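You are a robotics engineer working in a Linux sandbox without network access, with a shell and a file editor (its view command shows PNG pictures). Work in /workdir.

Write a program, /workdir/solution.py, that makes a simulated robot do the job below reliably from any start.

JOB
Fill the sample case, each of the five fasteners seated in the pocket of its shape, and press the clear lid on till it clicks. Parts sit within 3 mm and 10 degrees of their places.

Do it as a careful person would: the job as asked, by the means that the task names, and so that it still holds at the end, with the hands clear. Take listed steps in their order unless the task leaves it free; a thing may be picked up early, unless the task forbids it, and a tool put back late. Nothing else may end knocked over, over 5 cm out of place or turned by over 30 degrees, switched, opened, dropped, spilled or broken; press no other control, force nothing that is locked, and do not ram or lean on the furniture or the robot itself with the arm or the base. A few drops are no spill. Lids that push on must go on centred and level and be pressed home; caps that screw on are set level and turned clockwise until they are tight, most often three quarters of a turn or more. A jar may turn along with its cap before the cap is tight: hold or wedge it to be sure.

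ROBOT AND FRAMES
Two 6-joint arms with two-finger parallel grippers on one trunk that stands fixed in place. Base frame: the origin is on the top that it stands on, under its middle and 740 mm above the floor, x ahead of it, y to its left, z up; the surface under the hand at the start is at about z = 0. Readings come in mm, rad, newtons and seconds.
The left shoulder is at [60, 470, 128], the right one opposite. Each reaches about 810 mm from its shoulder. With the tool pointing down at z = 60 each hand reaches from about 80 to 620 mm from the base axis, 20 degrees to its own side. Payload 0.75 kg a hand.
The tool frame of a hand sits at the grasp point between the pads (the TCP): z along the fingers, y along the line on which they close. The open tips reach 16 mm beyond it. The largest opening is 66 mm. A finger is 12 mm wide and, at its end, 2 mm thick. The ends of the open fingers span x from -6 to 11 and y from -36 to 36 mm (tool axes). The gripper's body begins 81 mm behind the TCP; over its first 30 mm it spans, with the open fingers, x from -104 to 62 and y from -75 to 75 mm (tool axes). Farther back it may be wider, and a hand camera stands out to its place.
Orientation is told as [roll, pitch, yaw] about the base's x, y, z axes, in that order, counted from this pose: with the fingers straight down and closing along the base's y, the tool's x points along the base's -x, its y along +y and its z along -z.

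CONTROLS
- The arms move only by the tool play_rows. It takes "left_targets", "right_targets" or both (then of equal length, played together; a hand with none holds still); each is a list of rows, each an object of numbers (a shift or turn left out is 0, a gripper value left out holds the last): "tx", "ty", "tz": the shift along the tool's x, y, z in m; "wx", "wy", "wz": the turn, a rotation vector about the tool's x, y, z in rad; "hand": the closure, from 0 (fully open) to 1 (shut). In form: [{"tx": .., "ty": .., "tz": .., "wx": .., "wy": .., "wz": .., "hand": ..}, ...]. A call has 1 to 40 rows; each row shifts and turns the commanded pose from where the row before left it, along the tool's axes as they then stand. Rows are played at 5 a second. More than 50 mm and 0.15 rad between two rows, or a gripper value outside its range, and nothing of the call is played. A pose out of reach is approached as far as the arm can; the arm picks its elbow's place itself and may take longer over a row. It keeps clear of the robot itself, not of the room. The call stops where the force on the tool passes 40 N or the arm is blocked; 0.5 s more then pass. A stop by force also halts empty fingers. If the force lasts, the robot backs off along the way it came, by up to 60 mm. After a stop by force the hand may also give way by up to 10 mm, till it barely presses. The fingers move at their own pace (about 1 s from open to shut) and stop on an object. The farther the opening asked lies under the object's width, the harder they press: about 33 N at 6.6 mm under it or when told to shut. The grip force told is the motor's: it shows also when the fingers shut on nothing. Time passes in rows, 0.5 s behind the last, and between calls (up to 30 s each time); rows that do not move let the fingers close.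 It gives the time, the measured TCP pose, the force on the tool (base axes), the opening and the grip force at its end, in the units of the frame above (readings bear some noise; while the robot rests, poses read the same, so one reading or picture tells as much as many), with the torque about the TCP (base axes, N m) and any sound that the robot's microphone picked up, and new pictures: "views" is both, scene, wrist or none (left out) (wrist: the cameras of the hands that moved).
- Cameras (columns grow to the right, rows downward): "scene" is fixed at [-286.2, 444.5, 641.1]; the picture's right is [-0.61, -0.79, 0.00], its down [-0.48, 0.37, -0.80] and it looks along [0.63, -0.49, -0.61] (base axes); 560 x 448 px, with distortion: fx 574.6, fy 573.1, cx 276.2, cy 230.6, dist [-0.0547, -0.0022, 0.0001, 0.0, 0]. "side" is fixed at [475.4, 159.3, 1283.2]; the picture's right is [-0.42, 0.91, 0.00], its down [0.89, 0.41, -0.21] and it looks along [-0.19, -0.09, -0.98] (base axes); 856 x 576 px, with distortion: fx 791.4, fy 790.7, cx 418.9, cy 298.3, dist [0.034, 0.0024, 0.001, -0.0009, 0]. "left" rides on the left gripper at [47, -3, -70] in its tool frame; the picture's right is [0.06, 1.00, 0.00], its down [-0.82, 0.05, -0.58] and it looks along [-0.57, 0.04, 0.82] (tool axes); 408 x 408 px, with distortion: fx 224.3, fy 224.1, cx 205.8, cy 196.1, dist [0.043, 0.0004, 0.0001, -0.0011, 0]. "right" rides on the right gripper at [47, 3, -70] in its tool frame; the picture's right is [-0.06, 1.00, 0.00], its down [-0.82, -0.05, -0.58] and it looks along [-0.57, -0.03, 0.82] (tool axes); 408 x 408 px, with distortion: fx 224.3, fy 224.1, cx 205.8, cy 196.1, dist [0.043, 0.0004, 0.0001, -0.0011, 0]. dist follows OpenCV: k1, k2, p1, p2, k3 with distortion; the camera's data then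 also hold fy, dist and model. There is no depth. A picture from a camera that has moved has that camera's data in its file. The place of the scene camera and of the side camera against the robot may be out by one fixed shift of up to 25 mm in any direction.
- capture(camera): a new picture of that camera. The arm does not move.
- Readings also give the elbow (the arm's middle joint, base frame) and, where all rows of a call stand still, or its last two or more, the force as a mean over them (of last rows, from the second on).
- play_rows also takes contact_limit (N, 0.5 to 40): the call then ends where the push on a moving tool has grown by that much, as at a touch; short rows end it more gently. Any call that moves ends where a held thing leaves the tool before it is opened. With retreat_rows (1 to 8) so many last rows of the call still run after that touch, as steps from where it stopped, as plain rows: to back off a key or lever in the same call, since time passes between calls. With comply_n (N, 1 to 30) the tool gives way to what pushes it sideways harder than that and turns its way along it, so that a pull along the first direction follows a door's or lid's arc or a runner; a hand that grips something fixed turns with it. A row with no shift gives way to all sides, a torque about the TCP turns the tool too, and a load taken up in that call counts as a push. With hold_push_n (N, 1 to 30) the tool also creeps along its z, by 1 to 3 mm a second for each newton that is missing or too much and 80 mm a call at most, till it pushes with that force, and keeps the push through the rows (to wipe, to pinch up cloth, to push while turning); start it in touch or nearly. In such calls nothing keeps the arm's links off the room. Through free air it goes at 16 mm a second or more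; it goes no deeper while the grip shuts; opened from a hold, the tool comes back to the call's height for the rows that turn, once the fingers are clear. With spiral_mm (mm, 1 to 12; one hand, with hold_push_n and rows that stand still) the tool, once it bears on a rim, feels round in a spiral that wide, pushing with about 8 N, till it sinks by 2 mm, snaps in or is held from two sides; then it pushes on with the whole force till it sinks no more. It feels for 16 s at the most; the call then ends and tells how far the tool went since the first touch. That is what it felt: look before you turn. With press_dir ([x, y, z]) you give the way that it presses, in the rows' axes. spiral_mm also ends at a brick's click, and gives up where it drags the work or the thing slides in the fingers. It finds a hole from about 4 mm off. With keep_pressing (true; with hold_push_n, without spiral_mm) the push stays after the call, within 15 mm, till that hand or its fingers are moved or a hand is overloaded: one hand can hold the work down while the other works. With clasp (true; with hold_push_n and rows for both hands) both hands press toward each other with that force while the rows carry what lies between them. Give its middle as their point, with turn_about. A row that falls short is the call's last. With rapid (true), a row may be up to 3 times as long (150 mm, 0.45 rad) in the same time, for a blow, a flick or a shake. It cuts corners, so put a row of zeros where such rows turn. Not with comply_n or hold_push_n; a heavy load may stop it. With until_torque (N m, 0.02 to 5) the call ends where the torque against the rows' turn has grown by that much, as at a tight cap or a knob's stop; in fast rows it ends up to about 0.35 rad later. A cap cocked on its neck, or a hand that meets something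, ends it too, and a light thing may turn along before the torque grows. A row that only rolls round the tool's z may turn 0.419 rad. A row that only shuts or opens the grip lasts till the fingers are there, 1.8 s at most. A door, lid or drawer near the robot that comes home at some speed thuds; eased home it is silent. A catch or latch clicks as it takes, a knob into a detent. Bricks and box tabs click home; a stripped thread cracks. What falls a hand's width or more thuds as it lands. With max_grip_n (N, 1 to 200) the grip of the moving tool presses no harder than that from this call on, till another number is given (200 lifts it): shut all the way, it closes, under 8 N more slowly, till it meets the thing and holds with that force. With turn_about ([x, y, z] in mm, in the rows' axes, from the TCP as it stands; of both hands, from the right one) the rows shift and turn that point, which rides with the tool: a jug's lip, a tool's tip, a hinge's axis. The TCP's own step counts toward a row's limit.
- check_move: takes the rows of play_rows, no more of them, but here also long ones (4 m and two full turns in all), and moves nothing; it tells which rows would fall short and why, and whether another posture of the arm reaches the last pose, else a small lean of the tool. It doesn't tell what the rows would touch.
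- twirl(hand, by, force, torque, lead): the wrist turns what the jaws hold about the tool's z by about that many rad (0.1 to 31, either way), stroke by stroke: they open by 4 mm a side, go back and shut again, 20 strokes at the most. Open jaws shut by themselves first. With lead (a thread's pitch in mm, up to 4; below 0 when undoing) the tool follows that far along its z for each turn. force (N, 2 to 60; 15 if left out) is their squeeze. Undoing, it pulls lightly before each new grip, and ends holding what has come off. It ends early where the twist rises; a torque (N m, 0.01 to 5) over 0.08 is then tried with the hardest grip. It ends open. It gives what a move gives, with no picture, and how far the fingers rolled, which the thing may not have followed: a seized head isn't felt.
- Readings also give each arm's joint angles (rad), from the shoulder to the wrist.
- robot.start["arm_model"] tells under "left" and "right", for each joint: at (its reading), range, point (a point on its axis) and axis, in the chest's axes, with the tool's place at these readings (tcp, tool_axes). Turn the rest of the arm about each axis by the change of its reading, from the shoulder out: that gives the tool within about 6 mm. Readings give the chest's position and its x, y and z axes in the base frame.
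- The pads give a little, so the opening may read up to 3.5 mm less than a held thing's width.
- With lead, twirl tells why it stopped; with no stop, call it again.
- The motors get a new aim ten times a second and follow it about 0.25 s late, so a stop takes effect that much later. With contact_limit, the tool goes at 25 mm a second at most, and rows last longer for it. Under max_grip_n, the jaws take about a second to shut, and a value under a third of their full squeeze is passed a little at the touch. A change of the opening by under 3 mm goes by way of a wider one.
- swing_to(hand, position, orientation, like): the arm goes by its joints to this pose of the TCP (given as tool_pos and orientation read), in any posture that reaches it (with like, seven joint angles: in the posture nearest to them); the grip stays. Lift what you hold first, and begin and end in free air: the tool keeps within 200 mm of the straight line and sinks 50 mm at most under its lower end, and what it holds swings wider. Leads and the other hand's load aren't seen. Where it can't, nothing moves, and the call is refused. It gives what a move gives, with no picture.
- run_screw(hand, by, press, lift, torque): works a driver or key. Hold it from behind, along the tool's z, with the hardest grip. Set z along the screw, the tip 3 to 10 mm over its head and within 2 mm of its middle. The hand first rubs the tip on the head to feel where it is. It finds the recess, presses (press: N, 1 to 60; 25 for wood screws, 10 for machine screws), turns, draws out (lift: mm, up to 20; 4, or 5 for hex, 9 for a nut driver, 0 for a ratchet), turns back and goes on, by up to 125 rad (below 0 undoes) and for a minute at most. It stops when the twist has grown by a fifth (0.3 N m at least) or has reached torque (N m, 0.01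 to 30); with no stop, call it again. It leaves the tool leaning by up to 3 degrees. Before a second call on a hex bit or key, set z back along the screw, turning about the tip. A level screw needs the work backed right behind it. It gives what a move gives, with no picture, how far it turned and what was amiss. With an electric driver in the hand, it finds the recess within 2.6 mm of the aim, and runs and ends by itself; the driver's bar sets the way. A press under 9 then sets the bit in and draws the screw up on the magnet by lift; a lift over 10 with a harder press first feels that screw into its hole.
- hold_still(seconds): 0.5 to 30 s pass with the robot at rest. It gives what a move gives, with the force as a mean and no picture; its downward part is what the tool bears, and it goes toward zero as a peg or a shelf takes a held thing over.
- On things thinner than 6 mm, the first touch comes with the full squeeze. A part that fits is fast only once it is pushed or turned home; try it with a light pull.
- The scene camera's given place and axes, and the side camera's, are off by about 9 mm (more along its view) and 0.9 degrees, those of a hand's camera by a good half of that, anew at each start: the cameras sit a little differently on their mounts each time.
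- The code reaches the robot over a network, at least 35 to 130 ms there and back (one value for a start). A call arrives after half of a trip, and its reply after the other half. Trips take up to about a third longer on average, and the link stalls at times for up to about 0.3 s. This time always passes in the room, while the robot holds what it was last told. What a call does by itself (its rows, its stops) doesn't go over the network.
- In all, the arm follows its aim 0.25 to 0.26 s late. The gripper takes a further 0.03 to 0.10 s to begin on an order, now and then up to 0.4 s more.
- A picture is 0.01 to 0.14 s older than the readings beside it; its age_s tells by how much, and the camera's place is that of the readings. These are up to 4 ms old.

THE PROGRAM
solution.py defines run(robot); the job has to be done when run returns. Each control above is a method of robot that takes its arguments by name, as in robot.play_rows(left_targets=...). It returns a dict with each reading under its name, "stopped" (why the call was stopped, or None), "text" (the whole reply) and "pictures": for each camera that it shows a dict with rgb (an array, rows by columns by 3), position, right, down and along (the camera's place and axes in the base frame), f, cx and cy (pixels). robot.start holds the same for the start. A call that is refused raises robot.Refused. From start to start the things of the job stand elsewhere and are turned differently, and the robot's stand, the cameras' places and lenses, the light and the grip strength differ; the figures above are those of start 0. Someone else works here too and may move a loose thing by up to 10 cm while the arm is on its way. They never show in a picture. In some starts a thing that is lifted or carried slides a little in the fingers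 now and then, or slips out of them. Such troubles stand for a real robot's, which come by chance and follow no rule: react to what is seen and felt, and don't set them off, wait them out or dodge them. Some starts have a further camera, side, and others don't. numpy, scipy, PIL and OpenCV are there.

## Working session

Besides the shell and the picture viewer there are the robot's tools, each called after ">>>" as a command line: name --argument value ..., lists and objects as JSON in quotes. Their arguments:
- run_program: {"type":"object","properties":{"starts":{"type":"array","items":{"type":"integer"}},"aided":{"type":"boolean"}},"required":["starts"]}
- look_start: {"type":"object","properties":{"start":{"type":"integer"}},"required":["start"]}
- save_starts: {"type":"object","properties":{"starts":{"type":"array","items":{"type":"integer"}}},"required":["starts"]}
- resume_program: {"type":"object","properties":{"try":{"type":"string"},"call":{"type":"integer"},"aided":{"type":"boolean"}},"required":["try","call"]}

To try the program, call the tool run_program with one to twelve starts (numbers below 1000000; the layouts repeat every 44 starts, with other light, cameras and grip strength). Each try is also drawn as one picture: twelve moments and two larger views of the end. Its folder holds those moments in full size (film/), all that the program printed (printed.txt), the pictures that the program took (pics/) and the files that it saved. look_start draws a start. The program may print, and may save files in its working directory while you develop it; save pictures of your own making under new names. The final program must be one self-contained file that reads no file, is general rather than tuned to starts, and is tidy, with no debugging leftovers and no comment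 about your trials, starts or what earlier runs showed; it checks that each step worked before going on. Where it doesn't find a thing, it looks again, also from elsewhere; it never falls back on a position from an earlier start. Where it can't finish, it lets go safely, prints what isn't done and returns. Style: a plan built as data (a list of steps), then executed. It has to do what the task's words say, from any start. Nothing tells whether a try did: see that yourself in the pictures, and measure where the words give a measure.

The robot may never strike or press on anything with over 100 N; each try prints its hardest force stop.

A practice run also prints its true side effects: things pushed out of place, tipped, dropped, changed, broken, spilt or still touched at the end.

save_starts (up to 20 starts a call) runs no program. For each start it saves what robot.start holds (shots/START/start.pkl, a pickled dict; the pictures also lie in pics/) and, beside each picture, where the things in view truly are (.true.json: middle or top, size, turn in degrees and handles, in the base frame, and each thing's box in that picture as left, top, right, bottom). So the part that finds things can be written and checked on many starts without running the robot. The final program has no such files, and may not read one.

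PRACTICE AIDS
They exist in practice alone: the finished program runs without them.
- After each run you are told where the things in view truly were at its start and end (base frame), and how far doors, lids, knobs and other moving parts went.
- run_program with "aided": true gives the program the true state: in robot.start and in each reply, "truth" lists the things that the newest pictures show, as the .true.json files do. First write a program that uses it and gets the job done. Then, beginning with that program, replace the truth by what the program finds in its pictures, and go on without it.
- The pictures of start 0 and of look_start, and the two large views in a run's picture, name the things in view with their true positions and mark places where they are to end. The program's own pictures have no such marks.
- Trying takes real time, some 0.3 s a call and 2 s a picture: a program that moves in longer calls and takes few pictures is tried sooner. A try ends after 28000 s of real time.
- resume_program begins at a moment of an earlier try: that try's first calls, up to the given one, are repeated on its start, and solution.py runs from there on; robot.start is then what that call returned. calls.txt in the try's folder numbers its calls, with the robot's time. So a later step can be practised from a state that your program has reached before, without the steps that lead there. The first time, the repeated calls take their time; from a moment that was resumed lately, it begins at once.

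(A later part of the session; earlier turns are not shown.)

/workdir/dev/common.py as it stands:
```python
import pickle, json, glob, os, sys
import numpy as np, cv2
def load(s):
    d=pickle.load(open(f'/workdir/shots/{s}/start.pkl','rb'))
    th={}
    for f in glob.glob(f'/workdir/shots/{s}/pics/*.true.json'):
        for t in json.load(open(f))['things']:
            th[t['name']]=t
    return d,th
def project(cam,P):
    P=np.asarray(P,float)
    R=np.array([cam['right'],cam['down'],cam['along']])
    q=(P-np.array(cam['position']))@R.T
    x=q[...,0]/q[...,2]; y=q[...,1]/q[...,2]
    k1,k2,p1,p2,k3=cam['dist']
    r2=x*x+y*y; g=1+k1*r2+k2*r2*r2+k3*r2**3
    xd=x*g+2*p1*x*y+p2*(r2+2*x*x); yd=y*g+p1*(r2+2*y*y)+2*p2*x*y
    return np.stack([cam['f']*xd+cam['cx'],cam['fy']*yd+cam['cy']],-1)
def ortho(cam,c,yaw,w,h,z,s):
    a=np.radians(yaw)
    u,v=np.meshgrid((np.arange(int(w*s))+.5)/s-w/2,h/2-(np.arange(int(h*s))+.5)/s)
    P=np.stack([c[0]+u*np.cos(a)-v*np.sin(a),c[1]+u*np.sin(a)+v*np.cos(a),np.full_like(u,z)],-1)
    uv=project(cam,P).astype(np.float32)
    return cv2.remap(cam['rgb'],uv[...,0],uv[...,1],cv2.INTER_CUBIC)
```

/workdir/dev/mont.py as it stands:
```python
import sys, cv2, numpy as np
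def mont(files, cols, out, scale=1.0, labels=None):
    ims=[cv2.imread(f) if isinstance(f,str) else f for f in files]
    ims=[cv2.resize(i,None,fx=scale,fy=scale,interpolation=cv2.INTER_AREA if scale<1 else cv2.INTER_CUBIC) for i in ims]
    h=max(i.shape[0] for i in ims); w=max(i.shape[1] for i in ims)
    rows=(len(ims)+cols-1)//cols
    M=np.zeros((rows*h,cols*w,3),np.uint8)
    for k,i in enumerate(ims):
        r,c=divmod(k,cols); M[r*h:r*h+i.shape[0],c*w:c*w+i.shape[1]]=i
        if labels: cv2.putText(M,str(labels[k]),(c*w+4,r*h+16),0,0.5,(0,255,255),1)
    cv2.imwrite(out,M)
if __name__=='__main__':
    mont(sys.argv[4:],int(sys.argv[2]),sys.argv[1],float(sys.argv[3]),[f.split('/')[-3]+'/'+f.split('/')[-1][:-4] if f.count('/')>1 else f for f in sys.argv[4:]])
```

>>> run_program --starts '[39,7]'

```text
start 39: the program ran to its end; ended at 476 s after 226 calls; force stops 0; side effects: none; picture: runs/010_start39/film.png
truly, at the start (base frame, mm): sample case middle [280.0, 261.0, 11.0], turned -94.0 degrees; two-hole stopper middle [197.0, 31.0, 7.0], turned 29.0 degrees; ball stopper middle [414.0, 125.0, 11.0], turned -75.0 degrees; wheel stopper middle [162.0, 285.0, 7.0], turned 36.0 degrees; strap buckle middle [266.0, 56.0, 7.0], turned -7.0 degrees; cube stopper middle [143.0, 172.0, 11.0], turned 136.0 degrees; case lid middle [450.0, 270.0, 25.0], turned 74.0 degrees; spool middle [305.0, -550.0, 29.0], turned -90.0 degrees; dispenser foot middle [325.0, -380.0, 49.0], turned -90.0 degrees; empty spool middle [415.0, -620.0, 29.0], turned -90.0 degrees; leaflet middle [604.0, -380.0, 133.0], turned -90.0 degrees; scrap tray middle [335.0, -180.0, 13.0], turned -90.0 degrees; stock carton middle [655.0, 250.0, 50.0], turned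 -93.0 degrees; stock carton middle [645.0, 520.0, 60.0], turned -88.0 degrees
truly, at the end (base frame, mm): sample case middle [280.0, 261.0, 11.0], turned -94.0 degrees; two-hole stopper middle [197.0, 31.0, 7.0], turned 29.0 degrees; ball stopper middle [414.0, 125.0, 11.0], turned -75.0 degrees; wheel stopper middle [162.0, 285.0, 7.0], turned 36.0 degrees; strap buckle middle [266.0, 56.0, 7.0], turned -7.0 degrees; cube stopper middle [143.0, 172.0, 11.0], turned 136.0 degrees; case lid middle [450.0, 270.0, 25.0], turned 74.0 degrees; empty spool middle [415.0, -620.0, 29.0], turned -90.0 degrees; spool middle [305.0, -550.0, 29.0], turned -90.0 degrees; scrap tray middle [335.0, -180.0, 13.0], turned -90.0 degrees; dispenser foot middle [325.0, -380.0, 49.0], turned -90.0 degrees; leaflet middle [604.0, -380.0, 133.0], turned -90.0 degrees; stock carton middle [655.0, 250.0, 50.0], turned -93.0 degrees

start 7: the program ran to its end; ended at 466 s after 226 calls; force stops 0; side effects: sample case is still touched; picture: runs/010_start7/film.png
truly, at the start (base frame, mm): sample case middle [275.0, 130.0, 11.0], turned -102.0 degrees; two-hole stopper middle [433.0, -80.0, 7.0], turned 77.0 degrees; ball stopper middle [265.0, -78.0, 11.0], turned 135.0 degrees; wheel stopper middle [390.0, 269.0, 7.0], turned -112.0 degrees; strap buckle middle [99.0, -57.0, 7.0], turned -7.0 degrees; cube stopper middle [147.0, 170.0, 11.0], turned 19.0 degrees; case lid middle [507.0, 177.0, 25.0], turned 90.0 degrees; scrap tray middle [335.0, -280.0, 13.0], turned -90.0 degrees; stock carton middle [655.0, 150.0, 50.0], turned -93.0 degrees
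truly, at the end (base frame, mm): sample case middle [341.0, 61.0, 10.0], turned -88.0 degrees; two-hole stopper middle [433.0, -80.0, 7.0], turned 77.0 degrees; ball stopper middle [265.0, -78.0, 11.0], turned 135.0 degrees; wheel stopper middle [390.0, 269.0, 7.0], turned -112.0 degrees; strap buckle middle [99.0, -57.0, 7.0], turned -7.0 degrees; cube stopper middle [147.0, 170.0, 11.0], turned 19.0 degrees; case lid middle [507.0, 177.0, 25.0], turned 90.0 degrees; scrap tray middle [335.0, -280.0, 13.0], turned -90.0 degrees; dispenser foot middle [325.0, -480.0, 49.0], turned -90.0 degrees; stock carton middle [655.0, 150.0, 50.0], turned -93.0 degrees; leaflet middle [604.0, -480.0, 133.0], turned -90.0 degrees
```

```bash
cd /workdir && ls && cat dev/e6.py && cat dev/explib.py && ls runs/010_start7 && wc -l runs/010_start7/calls.txt
```

```text
dev
pics
runs
shots
solution.py
src
start0
view
def run(robot):
    h='left'; C=Chain(robot.start,h); rng=np.random.default_rng(0)
    cmd=[tool_reading(robot.start,h)]; out=[]
    robot.play_rows(right_targets=[dict(ty=-.03)]*6)
    def play(qs,tag):
        rows=[]
        for q in qs:
            T=C.forward(q); rows.append(dict(zip(('tx','ty','tz','wx','wy','wz'),(to_vector(inv(cmd[0])@T)/[1000,1000,1000,1,1,1]).tolist()))); cmd[0]=T
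        r=robot.play_rows(left_targets=rows); qm=C.inverse(tool_reading(r,h)); out.append((tag,qs[-1].copy(),qm,np.array(r['left_joint angles'])[JOINTS],r['time'],r['stopped'])); return qm
    def line(a,b,n): return [a+(b-a)*(k+1)/n for k in range(n)]
    for rr in (220,380,540):
        az=-55*DEG; T=pose(Rdown(-30),[60+rr*np.cos(az),470+rr*np.sin(az),110]); q=C.inverse(T); up=C.inverse(shift(z=20)@T)
        play(line(C.inverse(cmd[0]),up,15),'go')
        J=C.jacobian(q)
        for n,name in ((4,'desc4'),(1,'desc1'),(10,'desc10')):
            for k in range(8):
                d=np.linalg.solve(J,np.r_[rng.uniform(-2,2,3),0,0,rng.uniform(-.02,.02)])
                play(line(C.inverse(cmd[0]),up+d,2)+[up+d]+line(up+d,q+d,n),(rr,name))
        side=np.array([-15,-50,40,-30,30,-30])/1000*[1,400/rr,1,1,1,1]
        for k in range(8):
            d=np.linalg.solve(J,np.r_[rng.uniform(-2,2,3),0,0,rng.uniform(-.02,.02)])
            play([q+d+side]*3+line(q+d+side,q+d,4),(rr,'side'))
        W=np.array([0,0,0,1,1,1.])
        for name,seq in (('w_step',[-30,-30,0]),('w_ramp',[-30,-30,-24,-18,-12,-6,0]),('w_dith',[24,-21,18,-15,13,-11,9,-7,5,-3,0]),('w_dith2',[20,20,-16,-16,13,13,-10,-10,8,8,-6,-6,4,4,0])):
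            for k in range(8):
                d=W*rng.uniform(-8,8,6)/1000
                play([q+d+W*s/1000 for s in seq],(rr,name))
        base=q+d
        for k in range(8): base=base+np.array([0,2/rr,0,0,0,0]); play([base],(rr,'shoulder'))
        play([base],(rr,'rest')); play([base]*10,(rr,'rest'))
    pickle.dump(out,open('out.pkl','wb'))
import numpy as np, pickle, time
from scipy.spatial.transform import Rotation as Ro
FLIP=np.diag([-1.,1,-1])
def Rof(o): return Ro.from_euler('xyz',o).as_matrix()@FLIP
def eul(R): return Ro.from_matrix(R@FLIP).as_euler('xyz')
def Rdown(yaw,pitch=0,roll=0): return Rof([np.radians(roll),np.radians(pitch),np.radians(yaw)])
class X:
    def __init__(s,robot):
        s.r=robot; s.last=robot.start; s.log=[('start',robot.start,None)]
        s.cmd={h:(np.array(robot.start[h+'_tool_pos']),Rof(robot.start[h+'_orientation'])) for h in('left','right')}
    def meas(s,h): return np.array(s.last[h+'_tool_pos']),Rof(s.last[h+'_orientation'])
    def rows(s,h,p,R,step=30,rot=0.14,hand=None,frm=None):
        p0,R0=frm or s.cmd[h]
        rv=Ro.from_matrix(R0.T@R).as_rotvec()
        n=int(max(1,np.ceil(np.linalg.norm(p-p0)/step),np.ceil(np.linalg.norm(rv)/rot)))
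        out=[];Rk=R0
        for k in range(n):
            t=Rk.T@(p-p0)/n/1000; w=rv/n
            r=dict(tx=t[0],ty=t[1],tz=t[2],wx=w[0],wy=w[1],wz=w[2]); r={a:float(b) for a,b in r.items()}
            if hand is not None: r['hand']=hand
            out.append(r); Rk=Rk@Ro.from_rotvec(w).as_matrix()
        return out
    def play(s,h,rows,tag='',**kw):
        r=s.r.play_rows(**{h+'_targets':rows},**kw); s.last=r; s.log.append((tag,r,s.cmd[h]))
        p,R=s.meas(h); c=s.cmd[h]
        print(f"{tag:14s} t={r['time']:.1f} p={p} e={(p-c[0]).round(1)} er={np.degrees(Ro.from_matrix(R@c[1].T).as_rotvec()).round(2)} F={r[h+'_ft_force']} op={r[h+'_opening']} ff={r[h+'_finger_force']} stop={r['stopped']}")
        return r
    def go(s,h,p,R=None,tag='',step=30,hand=None,rest=0,**kw):
        p=np.array(p,float); R=s.cmd[h][1] if R is None else R
        rows=s.rows(h,p,R,step=step,hand=hand)+[{}]*rest; s.cmd[h]=(p,R)
        while len(rows)>40:
            s.r.play_rows(**{h+'_targets':rows[:40]}); rows=rows[40:]
        return s.play(h,rows,tag,**kw)
    def save(s,name='log.pkl'):
        pickle.dump([(t,dict(r),c) for t,r,c in s.log],open(name,'wb'))
calls.txt
film
film.png
out.pkl
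pics
printed.txt
solution.py
226 runs/010_start7/calls.txt
```

```bash
cd /workdir && wc -l src/*.py && cat src/a_geom.py src/g_kin.py src/h_world.py
```

```text
  133 src/a_geom.py
  131 src/b_shot.py
   59 src/c_fingers.py
  101 src/d_case.py
   90 src/e_parts.py
   41 src/f_lid.py
   66 src/g_kin.py
   61 src/h_world.py
  682 total
import numpy as np
import cv2
from scipy import ndimage
from scipy.spatial.transform import Rotation

DEG = np.pi / 180
DOWN = np.diag([-1.0, 1.0, -1.0])
HANDS = ("left", "right")


# ---------------------------------------------------------------- poses (4 x 4 matrices, mm and rad)

def pose(rot=None, pos=None):
    out = np.eye(4)
    if rot is not None:
        out[:3, :3] = rot
    if pos is not None:
        out[:3, 3] = pos
    return out


def shift(x=0.0, y=0.0, z=0.0):
    return pose(None, (x, y, z))


def rotation(vector):
    return cv2.Rodrigues(np.asarray(vector, float))[0]


def turn(x=0.0, y=0.0, z=0.0):
    return pose(rotation((x, y, z)))


def flat(x, y, yaw=0.0, z=0.0):
    return pose(rotation((0, 0, yaw)), (x, y, z))


def inv(T):
    return pose(T[:3, :3].T, -T[:3, :3].T @ T[:3, 3])


def from_vector(v):
    """Pose from three shifts and a rotation vector."""
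    return pose(rotation(v[3:]), v[:3])


def to_vector(T):
    return np.r_[T[:3, 3], Rotation.from_matrix(T[:3, :3]).as_rotvec()]


def apply(T, points):
    return np.asarray(points, float) @ T[:3, :3].T + T[:3, 3]


def adjoint(T):
    """Carries a small motion (shift, turn) from the frame T into its parent frame."""
    x, y, z = T[:3, 3]
    out = np.zeros((6, 6))
    out[:3, :3] = out[3:, 3:] = T[:3, :3]
    out[:3, 3:] = np.array([[0, -z, y], [z, 0, -x], [-y, x, 0]]) @ T[:3, :3]
    return out


def spread(shifts, turns, frame=None):
    """Covariance of a small motion, from standard deviations (mm, degrees) along the axes of a frame."""
    cov = np.diag(np.r_[np.broadcast_to(shifts, 3), np.broadcast_to(turns, 3) * DEG] ** 2)
    return cov if frame is None else adjoint(frame) @ cov @ adjoint(frame).T


def yaw_of(T):
    return np.arctan2(T[1, 0] - T[0, 1], T[0, 0] + T[1, 1])


def tilt_of(T):
    return np.arccos(np.clip(T[2, 2], -1, 1))


def wrap(angle, period=2 * np.pi):
    return (angle + period / 2) % period - period / 2


def unit(v):
    return v / np.maximum(np.linalg.norm(v, axis=-1, keepdims=True), 1e-9)


def at_height(xy, z):
    xy = np.asarray(xy, float)
    return np.concatenate([xy, np.broadcast_to(z, xy.shape[:-1])[..., None]], -1)


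# ---------------------------------------------------------------- convex outlines (anticlockwise)

def oblong(a, b, cut):
    return np.array([(a, cut - b), (a, b - cut), (a - cut, b), (cut - a, b),
                     (-a, b - cut), (-a, cut - b), (cut - a, -b), (a - cut, -b)], float)


def disc(r, n=24):
    t = np.arange(n) * 2 * np.pi / n
    return r * np.c_[np.cos(t), np.sin(t)]


def stadium(a, b):
    t = np.linspace(-np.pi / 2, np.pi / 2, 9)
    half = np.c_[a - b + b * np.cos(t), b * np.sin(t)]
    return np.r_[half, -half]


def wedge(a, wide, narrow, cut, nick):
    slope = (wide - narrow) / (2 * a)
    half = np.array([(a, narrow - nick), (a - nick, narrow + nick * slope), (cut - a, wide - cut * slope), (-a, wide - cut)])
    return np.r_[half, half[::-1] * (1, -1)]


def outside(outline, xy):
    """About how far points lie outside a convex outline; below zero inside it."""
    along = unit(np.roll(outline, -1, 0) - outline)
    normal = np.c_[along[:, 1], -along[:, 0]]
    return (np.asarray(xy)[..., :2] @ normal.T - (outline * normal).sum(1)).max(-1)


def along_outline(outline, spacing, shortest=0.0):
    """Points round an outline, and its direction at each."""
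    points, directions = [], []
    for a, b in zip(outline, np.roll(outline, -1, 0)):
        length = np.linalg.norm(b - a)
        if length > shortest:
            n = max(1, int(length / spacing))
            points.append(a + (b - a) * ((np.arange(n) + 0.5) / n)[:, None])
            directions.append(np.tile((b - a) / length, (n, 1)))
    return np.concatenate(points), np.concatenate(directions)


# ---------------------------------------------------------------- the arms' kinematics

JOINTS = [0, 1, 3, 4, 5, 6]


def tool_reading(reply, hand):
    return pose(Rotation.from_euler("xyz", reply[hand + "_orientation"]).as_matrix() @ DOWN, reply[hand + "_tool_pos"])


class Chain:
    """Waist, shoulder, elbow and a wrist whose three axes meet, laid out with all joints at zero."""

    def __init__(self, start, hand):
        model = start["arm_model"][hand]
        self.limits = np.array(model["range"])[JOINTS]
        self.axes = unit(np.array(model["axis"])[JOINTS])
        self.points = np.array(model["point"])[JOINTS] + np.subtract(start[hand + "_tool_pos"], model["tcp"])
        self.tool = tool_reading(start, hand)
        frames = self.frames(-np.array(model["at"])[JOINTS])
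        self.axes = np.array([f[:3, :3] @ a for f, a in zip(frames, self.axes)])
        self.points = np.array([apply(f, p) for f, p in zip(frames, self.points)])
        self.tool = frames[-1] @ self.tool
        self.shoulder = self.points[1]
        self.wrist_in_tool = apply(inv(self.tool), self.points[4])

    def frames(self, q):
        out, T = [], np.eye(4)
        for axis, point, angle in zip(self.axes, self.points, q):
            rot = rotation(axis * angle)
            T = T @ pose(rot, point - rot @ point)
            out.append(T)
        return out

    def forward(self, q):
        return self.frames(q)[-1] @ self.tool

    def jacobian(self, q):
        """The tool's shift and turn (base axes) for a turn of each joint."""
        frames = self.frames(q)
        axes = np.array([f[:3, :3] @ a for f, a in zip(frames, self.axes)])
        points = np.array([apply(f, p) for f, p in zip(frames, self.points)])
        return np.r_[np.cross(axes, (frames[-1] @ self.tool)[:3, 3] - points).T, axes.T]

    def inverse(self, T):
        """The joints for a tool pose, elbow up and wrist bent down; None where the arm is too short."""
        upper, fore = self.points[2] - self.shoulder, self.points[4] - self.points[2]
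        reach = apply(T, self.wrist_in_tool) - self.shoulder
        a, b, c = np.linalg.norm([upper, fore, reach], axis=1)
        if not abs(a - b) + 1 < c < a + b - 0.01:
            return None
        rise = np.arcsin(reach[2] / c)
        upper_rise = rise + np.arccos((a * a + c * c - b * b) / (2 * a * c))
        fore_rise = rise - np.arccos((b * b + c * c - a * a) / (2 * b * c))
        ahead = np.cross(self.axes[1], (0, 0, 1))
        q = np.zeros(6)
        q[0] = self.axes[0, 2] * wrap(np.arctan2(reach[1], reach[0]) - np.arctan2(ahead[1], ahead[0]))
        q[1] = np.arctan2(upper[2], upper @ ahead) - upper_rise
        q[2] = wrap(np.arctan2(fore[2], fore @ ahead) - fore_rise - q[1])
        basis = np.array([self.axes[3], self.axes[4], np.cross(self.axes[3], self.axes[4])])
        m = basis @ self.frames(q[:3])[-1][:3, :3].T @ T[:3, :3] @ self.tool[:3, :3].T @ basis.T
        q[3] = np.arctan2(m[1, 0], -m[2, 0])
        q[4] = np.arccos(np.clip(m[0, 0], -1, 1))
        q[5] = np.arctan2(m[0, 1], m[0, 2]) * np.sign(self.axes[5] @ self.axes[3])
        return q


# ---------------------------------------------------------------- where the hands and the things truly are

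class World:
    """A Kalman filter over what each arm's readings are out by, and over the poses of the things on the table.

    An arm's errors are an offset of each joint, a small motion of its tool and one of its foot.
    """

    def __init__(self, chains, things):
        self.chains = chains
        self.slots = {hand: slice(18 * i, 18 * i + 18) for i, hand in enumerate(HANDS)}
        self.slots.update({name: slice(36 + 6 * i, 42 + 6 * i) for i, name in enumerate(things)})
        arm = np.r_[np.array([1.0, 0.5, 0.5, 2.5, 1.5, 2.0]) * DEG, 0.5, 0.3, 0.7, np.full(3, 0.2 * DEG),
                    1.0, 1.0, 2.0, np.full(3, 0.15 * DEG)]
        self.errors = {hand: np.zeros(18) for hand in HANDS}
        self.cov = np.diag(np.r_[arm, arm, np.ones(6 * len(things))] ** 2)
        self.poses = {}

    def true_tool(self, hand, joints, errors=None):
        errors = self.errors[hand] if errors is None else errors
        chain = self.chains[hand]
        foot = shift(*chain.shoulder) @ from_vector(errors[12:]) @ shift(*-chain.shoulder)
        return foot @ chain.forward(joints + errors[:6]) @ from_vector(errors[6:12])

    def joints_for(self, hand, tool):
        """The joint readings at which the tool truly has this pose."""
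        errors, chain = self.errors[hand], self.chains[hand]
        foot = shift(*chain.shoulder) @ from_vector(errors[12:]) @ shift(*-chain.shoulder)
        joints = chain.inverse(inv(foot) @ tool @ inv(from_vector(errors[6:12])))
        return None if joints is None else joints - errors[:6]

    def put(self, name, T, doubt=(15.0, 10.0)):
        """Sets a thing down at a pose, with so much doubt (mm, degrees) along its floor."""
        slot = self.slots[name]
        self.poses[name] = T
        self.cov[slot, :] = self.cov[:, slot] = 0
        self.cov[slot, slot] = spread((doubt[0], doubt[0], 0.2), (0.1, 0.1, doubt[1]))

    def expect(self, name, hand, joints, mount):
        """The thing's pose as the hand's camera should see it, its covariance, and how it hangs on the state."""
        def seen(errors):
            return mount @ inv(self.true_tool(hand, joints, errors)) @ self.poses[name]

        guess = seen(self.errors[hand])
        slopes = np.zeros((6, len(self.cov)))
        slopes[:, self.slots[name]] = np.eye(6)
        slopes[:, self.slots[hand]] = np.array([to_vector(inv(guess) @ seen(self.errors[hand] + step)) / 1e-5
                                                for step in 1e-5 * np.eye(18)]).T
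        return guess, slopes @ self.cov @ slopes.T + spread(0.3, 0.12, inv(guess)), slopes

    def learn(self, expected, fit):
        guess, cov, slopes = expected
        gain = self.cov @ slopes.T @ np.linalg.inv(cov)
        change = gain @ to_vector(inv(guess) @ fit.T)
        self.cov = self.cov - gain @ (cov - fit.cov) @ gain.T
        for hand in HANDS:
            self.errors[hand] = self.errors[hand] + change[self.slots[hand]]
        for name, T in self.poses.items():
            self.poses[name] = T @ from_vector(change[self.slots[name]])
```

```bash
cd /workdir && cat dev/lib.py && cat > dev/an6.py <<'E'
import pickle,numpy as np,sys
np.set_printoptions(precision=1,suppress=True,linewidth=160)
for s in (39,7):
    o=pickle.load(open(f'runs/010_start{s}/out.pkl','rb'))
    print('start',s,'stops',[(i,x[0],x[5][:50]) for i,x in enumerate(o) if x[5]][:6])
    tags=[]
    for x in o:
        if x[0] not in tags: tags.append(x[0])
    for t in tags:
        e=np.array([x[2]-x[1] for x in o if x[0]==t])*1000
        print(str(t).ljust(20),'mean',e.mean(0),'sd',e[1:].std(0))
E
python dev/an6.py
```

```text
import sys, glob, pickle, os
sys.path.insert(0,'/workdir/dev')
from common import load
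from mont import mont
for _f in sorted(glob.glob('/workdir/src/[a-y]_*.py')): exec(compile(open(_f).read(),_f,'exec'))
np.set_printoptions(precision=2,suppress=True,linewidth=170)
def tool_of(r,h): return pose(Rotation.from_euler('xyz',r[h+'_orientation']).as_matrix()@DOWN,r[h+'_tool_pos'])
def true_pose(t): return flat(t['centre'][0],t['centre'][1],t['yaw']*DEG)
def draw(sh,pts,scale=3,gamma=.7,cols=((0,0,255),(0,255,0),(255,255,0),(255,0,255))):
    im=cv2.resize((255*(sh.rgb[...,::-1]/255)**gamma).astype(np.uint8),None,fx=scale,fy=scale,interpolation=cv2.INTER_CUBIC)
    for u,c in zip(pts,cols):
        for q in u: cv2.circle(im,tuple(int(v) for v in np.rint(np.clip(q,-50,2000)*scale+(scale-1)/2)),1,c,-1)
    return im
def mount_of(start,h):
    sh=Shot(start['pictures'][h]); G=inv(sh.pose)@tool_of(start,h)
    return calibrate_mount([(sh,start[h+'_opening'])],G).T
def wshot(r,h,M):
    sh=Shot(r['pictures'][h]); sh.pose=tool_of(r,h)@inv(M); sh.hidden=finger_mask(sh,M,r[h+'_opening']); return sh
start 39 stops []
go                   mean [-0.4  1.9 -0.5 -6.1  2.5  4.2] sd [1.8 1.5 2.  0.3 0.4 2.2]
(220, 'desc4')       mean [ 0.1 -2.9 -7.8 -6.6  3.7  0.8] sd [2.6 2.9 2.9 0.4 2.5 4.7]
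(220, 'desc1')       mean [  1.3  -3.5 -10.3  -8.6   6.8   5.5] sd [3.1 3.7 0.9 0.9 4.4 4.3]
(220, 'desc10')      mean [-0.8 -3.9 -9.3 -6.7  4.8  1.6] sd [3.2 2.2 1.7 0.6 2.6 4.5]
(220, 'side')        mean [ -4.9  -5.6   7.4 -10.5   4.4  -3.6] sd [3.6 3.8 2.5 1.6 3.4 4.1]
(220, 'w_step')      mean [ -3.2   0.4   2.4 -12.9  -4.   -2.6] sd [1.5 0.8 0.8 1.8 2.7 3.6]
(220, 'w_ramp')      mean [ -4.8   2.5   0.3 -11.5  -5.   -5. ] sd [2.5 2.2 0.6 2.2 2.  5.5]
(220, 'w_dith')      mean [-3.5  5.7 -2.2 -9.3 -3.1  0.4] sd [3.4 0.6 0.4 1.9 2.1 5.6]
(220, 'w_dith2')     mean [-3.9  6.4 -0.8 -7.3 -6.  -1.2] sd [1.1 3.5 0.5 1.9 1.9 3.6]
(220, 'shoulder')    mean [-3.4 -3.6 -0.1 -9.4 -6.7 -2.5] sd [0.7 1.3 0.4 0.8 0.9 1.5]
(220, 'rest')        mean [-3.7 -2.4 -0.2 -8.4 -6.   0.4] sd [0. 0. 0. 0. 0. 0.]
(380, 'desc4')       mean [ -3.1  -2.  -11.2  -8.8   5.4   1.9] sd [1.6 0.6 1.9 1.1 2.5 3.7]
(380, 'desc1')       mean [-3.1 -3.9 -8.5 -8.2  4.2 -0.7] sd [2.2 3.  4.6 1.  2.4 2.5]
(380, 'desc10')      mean [ -3.1   0.2 -11.5  -7.5   4.8  -1.6] sd [0.7 1.5 1.6 0.8 2.7 3.2]
(380, 'side')        mean [ -2.9  -2.1   4.9 -12.4   4.3  -0.5] sd [2.6 1.6 2.6 2.3 3.7 3.8]
(380, 'w_step')      mean [ -2.3   3.7  -2.2 -11.6  -5.3  -2.9] sd [0.9 0.5 0.3 3.8 2.4 3.5]
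(380, 'w_ramp')      mean [ -2.4   5.8  -3.7 -10.4  -4.6  -2.8] sd [0.7 0.6 0.7 2.  1.4 1.6]
(380, 'w_dith')      mean [ -3.6   5.7  -1.8 -10.   -1.2  -1.1] sd [1.1 0.4 0.6 1.5 1.6 2.7]
(380, 'w_dith2')     mean [-2.3  5.3 -0.9 -9.  -3.2  2. ] sd [1.  0.4 1.1 2.7 2.7 2.9]
(380, 'shoulder')    mean [ -1.3  -3.   -1.4 -10.5  -2.9   4.2] sd [0.4 1.7 0.5 0.4 1.3 0.4]
(380, 'rest')        mean [ -0.1  -2.9  -1.7 -11.2  -2.4   5.6] sd [0. 0. 0. 0. 0. 0.]
(540, 'desc4')       mean [ -0.8   6.  -11.7  -8.4   5.6   1.6] sd [2.  7.9 7.1 0.8 4.6 3. ]
(540, 'desc1')       mean [  0.4  17.2 -16.2  -9.5   9.1   2.2] sd [1.4 8.1 9.5 0.9 6.8 1.7]
(540, 'desc10')      mean [ -0.6  13.4 -17.4  -9.1  10.    1.5] sd [1.2 3.9 4.9 0.8 3.9 1.8]
(540, 'side')        mean [ -3.1   3.5  -4.6 -14.1  11.2  -5.7] sd [0.5 2.7 4.6 1.3 3.3 1.3]
(540, 'w_step')      mean [ -1.2   9.5 -10.8 -15.2   2.5  -2.6] sd [0.6 0.4 3.2 1.5 4.  1.8]
(540, 'w_ramp')      mean [ -1.5  10.   -3.3 -13.1   0.6  -3.1] sd [0.3 1.  4.6 1.2 5.6 2.3]
(540, 'w_dith')      mean [-0.7  9.   2.2 -9.7 -1.2 -1.3] sd [0.4 1.5 5.7 1.  4.5 1.4]
(540, 'w_dith2')     mean [-0.   7.1  5.5 -9.2 -4.6  3.6] sd [0.7 0.9 2.9 1.5 2.1 2.4]
(540, 'shoulder')    mean [ -0.2  -4.5   8.  -10.9  -5.7   3.5] sd [1.2 2.1 1.7 2.  3.3 1.2]
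(540, 'rest')        mean [ -1.7  -9.4  16.1  -8.7 -14.1   2. ] sd [0. 0. 0. 0. 0. 0.]
start 7 stops [(25, (220, 'side'), 'stopped in row 2 (left hand): the arm was blocked '), (26, (220, 'side'), 'stopped in row 3 (left hand): the arm was blocked '), (27, (220, 'side'), 'stopped in row 3 (left hand): the arm was blocked '), (28, (220, 'side'), 'stopped in row 3 (left hand): the arm was blocked '), (29, (220, 'side'), 'stopped in row 3 (left hand): the arm was blocked '), (30, (220, 'side'), 'stopped in row 3 (left hand): the arm was blocked ')]
go                   mean [ 59.5  -9.5 216.2 -64.3 -47.4 -51.1] sd [ 22.5  35.1 114.5   6.7  76.    0.2]
(220, 'desc4')       mean [-0.1 -7.1 -5.7  0.   2.   0. ] sd [2.8 1.7 1.8 1.4 2.2 3.4]
(220, 'desc1')       mean [-2.  -7.1 -6.7  1.   2.1 -2.2] sd [3.3 2.1 2.2 1.3 2.9 5.8]
(220, 'desc10')      mean [-2.5 -6.3 -6.1 -0.3  1.6 -1. ] sd [0.9 1.1 1.  0.4 1.8 2.2]
(220, 'side')        mean [ -6.5 -21.5  66.  -69.5  60.  -71.5] sd [ 3.3  4.6 27.  25.7 33.9 43.3]
(220, 'w_step')      mean [ -14.5  -20.8  112.6 -126.3  128.2 -163.3] sd [1.3 0.7 0.6 1.6 1.5 3.6]
(220, 'w_ramp')      mean [ -14.3  -19.3  112.7 -127.6  125.  -163.2] sd [2.5 1.9 0.5 1.5 3.4 3.4]
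(220, 'w_dith')      mean [ -19.9  -19.1  112.9 -124.4  127.5 -165.7] sd [2.1 1.  0.4 1.4 1.4 4.7]
(220, 'w_dith2')     mean [ -17.1  -20.1  112.1 -123.1  131.4 -161.1] sd [2.2 1.8 0.6 1.7 1.6 5.6]
(220, 'shoulder')    mean [ -16.   -29.1  117.  -131.2  122.7 -152. ] sd [1.7 3.  3.1 4.  3.1 3.8]
(220, 'rest')        mean [ -14.2  -27.6  124.6 -139.   115.1 -144.9] sd [0. 0. 0. 0. 0. 0.]
(380, 'desc4')       mean [  71.9   19.7  200.6 -107.5    3.6  -74.2] sd [1.5 1.5 2.  0.9 2.3 3.7]
(380, 'desc1')       mean [  71.7   21.6  197.7 -106.2    7.5  -74.1] sd [1.2 1.5 2.9 2.3 3.5 2.9]
(380, 'desc10')      mean [  71.5   21.8  197.  -107.6    6.9  -76.3] sd [1.2 1.4 1.4 2.1 1.4 3.1]
(380, 'side')        mean [  66.8   20.7  212.  -112.2    5.4  -75.5] sd [1.7 2.6 2.6 2.  3.8 1.5]
(380, 'w_step')      mean [  69.9   23.3  206.9 -113.2   -1.6  -76. ] sd [0.5 1.  1.  1.5 4.1 1.3]
(380, 'w_ramp')      mean [  68.5   26.5  205.  -111.7   -2.6  -77.7] sd [1.  0.6 0.7 1.7 1.7 2.5]
(380, 'w_dith')      mean [  66.8   27.   205.2 -110.7    0.2  -76. ] sd [0.6 0.5 0.8 0.8 1.7 1.6]
(380, 'w_dith2')     mean [  67.4   27.3  205.4 -109.    -0.5  -74.4] sd [0.8 0.3 1.1 1.8 2.4 2.8]
(380, 'shoulder')    mean [  69.    19.3  210.5 -112.1   -6.9  -72. ] sd [0.5 2.1 2.8 0.6 3.3 2.2]
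(380, 'rest')        mean [  68.7   21.7  214.4 -113.8   -9.8  -66.2] sd [0. 0. 0. 0. 0. 0.]
(540, 'desc4')       mean [ 115.6  -61.7  395.4  -90.4 -122.6  -92.5] sd [2.  3.1 6.3 1.4 5.2 3.9]
(540, 'desc1')       mean [ 115.   -62.   396.2  -92.  -120.7  -87.9] sd [1.8 2.2 3.7 1.5 2.6 4.7]
(540, 'desc10')      mean [ 111.8  -60.2  393.5  -93.1 -122.7  -88.7] sd [1.6 3.4 5.1 1.5 3.  3.2]
(540, 'side')        mean [ 105.9  -65.2  406.8 -100.7 -105.7 -113.1] sd [2.  4.5 8.5 1.8 3.8 7.2]
(540, 'w_step')      mean [ 105.7  -62.5  398.8 -102.6 -125.7 -114.5] sd [0.7 2.4 4.1 2.3 3.5 8.3]
(540, 'w_ramp')      mean [ 105.1  -64.7  400.6 -102.7 -136.2  -94.3] sd [2.8 1.1 1.8 1.9 4.9 8.5]
(540, 'w_dith')      mean [ 104.9  -64.1  398.9  -96.  -139.8  -71.8] sd [1.1 1.4 2.4 0.9 3.6 3. ]
(540, 'w_dith2')     mean [ 105.   -65.4  401.4  -95.9 -141.5  -69.3] sd [1.3 1.8 3.  2.5 3.5 4.4]
(540, 'shoulder')    mean [ 107.6  -82.   401.8  -95.1 -145.6  -67.1] sd [0.5 7.2 1.6 0.9 1.4 2.5]
(540, 'rest')        mean [ 108.5  -93.9  400.   -95.9 -146.7  -73.7] sd [0. 0. 0. 0. 0. 0.]
```

View /workdir/runs/010_start7/film.png

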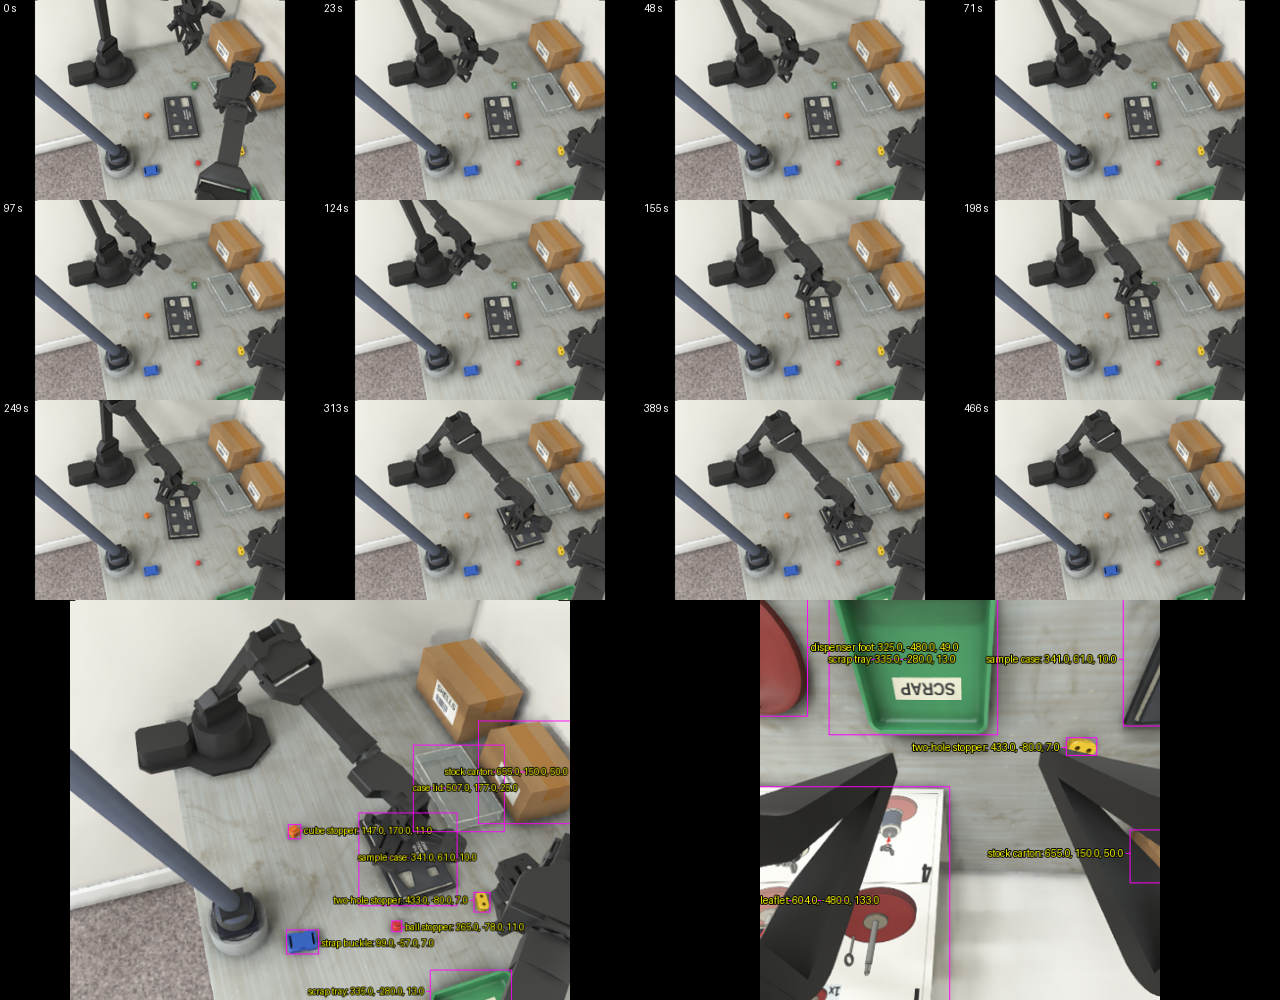

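```bash
cd /workdir && python - <<'E'
import pickle,numpy as np
np.set_printoptions(precision=1,suppress=True,linewidth=160)
o=pickle.load(open(f'runs/010_start7/out.pkl','rb'))
for i,x in enumerate(o):
    if x[5] or 22<i<26: print(i,x[0],x[4],(x[2]-x[1])*1000,x[2].round(2)*100,x[5])
E
sed -n 24,30p runs/010_start7/calls.txt | cut -c1-300
```

```text
23 (220, 'desc10') 54.4 [-1.6 -5.5 -7.2 -0.9  1.9 -0.4] [ 96. -39. 235.   0. 117.  46.] None
24 (220, 'desc10') 57.6 [-2.4 -3.9 -7.3 -0.9  0.5  1.3] [ 96. -39. 235.   0. 117.  46.] None
25 (220, 'side') 58.6 [ -2.5 -12.2  10.1  -7.8   3.3 -11.8] [ 96. -40. 237.  -1. 117.  44.] stopped in row 2 (left hand): the arm was blocked (upper arm on something outside); the commanded pose is now the measured one
26 (220, 'side') 59.6 [ -3.  -24.2  37.6 -29.5  21.7 -30.3] [ 96. -40. 239.  -3. 119.  42.] stopped in row 3 (left hand): the arm was blocked (upper arm on something outside); the commanded pose is now the measured one
27 (220, 'side') 60.6 [ -5.  -20.4  45.1 -61.6  37.1 -46.8] [ 96. -40. 240.  -6. 120.  41.] stopped in row 3 (left hand): the arm was blocked (upper arm on something outside); the commanded pose is now the measured one
28 (220, 'side') 61.6 [ -7.  -15.8  55.7 -76.   46.5 -44.4] [ 96. -40. 242.  -7. 121.  38.] stopped in row 3 (left hand): the arm was blocked (upper arm on something outside); the commanded pose is now the measured one
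29 (220, 'side') 62.7 [ -6.5 -28.6  77.1 -86.3  67.3 -77.6] [ 95. -40. 243.  -8. 123.  36.] stopped in row 3 (left hand): the arm was blocked (upper arm on something outside); the commanded pose is now the measured one
30 (220, 'side') 63.7 [ -5.2 -29.7  86.3 -79.9  79.  -79.4] [ 95. -40. 243.  -8. 125.  34.] stopped in row 3 (left hand): the arm was blocked (upper arm on something outside); the commanded pose is now the measured one
31 (220, 'side') 64.7 [  -9.2  -19.6   99.1  -97.7   99.1 -120.5] [ 95. -40. 245. -10. 127.  32.] stopped in row 3 (left hand): the arm was blocked (upper arm on something outside); the commanded pose is now the measured one
32 (220, 'side') 65.9 [ -13.8  -21.4  116.6 -117.3  126.2 -161.6] [ 95. -40. 247. -12. 130.  27.] stopped in row 3 (left hand): the arm was blocked (upper arm on something outside); the commanded pose is now the measured one
24 51.3 s play_rows
25 54.4 s play_rows
26 57.6 s play_rows
27 58.6 s play_rows
28 59.6 s play_rows
29 60.6 s play_rows
30 61.6 s play_rows
```

```bash
cd /workdir && cat dev/common.py dev/mont.py && python - <<'E'
import sys; sys.path.insert(0,'dev')
from lib import *
ims=[];lab=[]
for s in (7,39,0,1,11,9,42,37,31):
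    st=load(s); st=st[0] if isinstance(st,tuple) else st
    ims.append(st['pictures']['scene']['rgb']);lab.append(str(s))
mont(ims,3,'view/walls.png',0.85,lab)
E
```

```text
import pickle, json, glob, os, sys
import numpy as np, cv2
def load(s):
    d=pickle.load(open(f'/workdir/shots/{s}/start.pkl','rb'))
    th={}
    for f in glob.glob(f'/workdir/shots/{s}/pics/*.true.json'):
        for t in json.load(open(f))['things']:
            th[t['name']]=t
    return d,th
def project(cam,P):
    P=np.asarray(P,float)
    R=np.array([cam['right'],cam['down'],cam['along']])
    q=(P-np.array(cam['position']))@R.T
    x=q[...,0]/q[...,2]; y=q[...,1]/q[...,2]
    k1,k2,p1,p2,k3=cam['dist']
    r2=x*x+y*y; g=1+k1*r2+k2*r2*r2+k3*r2**3
    xd=x*g+2*p1*x*y+p2*(r2+2*x*x); yd=y*g+p1*(r2+2*y*y)+2*p2*x*y
    return np.stack([cam['f']*xd+cam['cx'],cam['fy']*yd+cam['cy']],-1)
def ortho(cam,c,yaw,w,h,z,s):
    a=np.radians(yaw)
    u,v=np.meshgrid((np.arange(int(w*s))+.5)/s-w/2,h/2-(np.arange(int(h*s))+.5)/s)
    P=np.stack([c[0]+u*np.cos(a)-v*np.sin(a),c[1]+u*np.sin(a)+v*np.cos(a),np.full_like(u,z)],-1)
    uv=project(cam,P).astype(np.float32)
    return cv2.remap(cam['rgb'],uv[...,0],uv[...,1],cv2.INTER_CUBIC)
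import sys, cv2, numpy as np
def mont(files, cols, out, scale=1.0, labels=None):
    ims=[cv2.imread(f) if isinstance(f,str) else f for f in files]
    ims=[cv2.resize(i,None,fx=scale,fy=scale,interpolation=cv2.INTER_AREA if scale<1 else cv2.INTER_CUBIC) for i in ims]
    h=max(i.shape[0] for i in ims); w=max(i.shape[1] for i in ims)
    rows=(len(ims)+cols-1)//cols
    M=np.zeros((rows*h,cols*w,3),np.uint8)
    for k,i in enumerate(ims):
        r,c=divmod(k,cols); M[r*h:r*h+i.shape[0],c*w:c*w+i.shape[1]]=i
        if labels: cv2.putText(M,str(labels[k]),(c*w+4,r*h+16),0,0.5,(0,255,255),1)
    cv2.imwrite(out,M)
if __name__=='__main__':
    mont(sys.argv[4:],int(sys.argv[2]),sys.argv[1],float(sys.argv[3]),[f.split('/')[-3]+'/'+f.split('/')[-1][:-4] if f.count('/')>1 else f for f in sys.argv[4:]])
```

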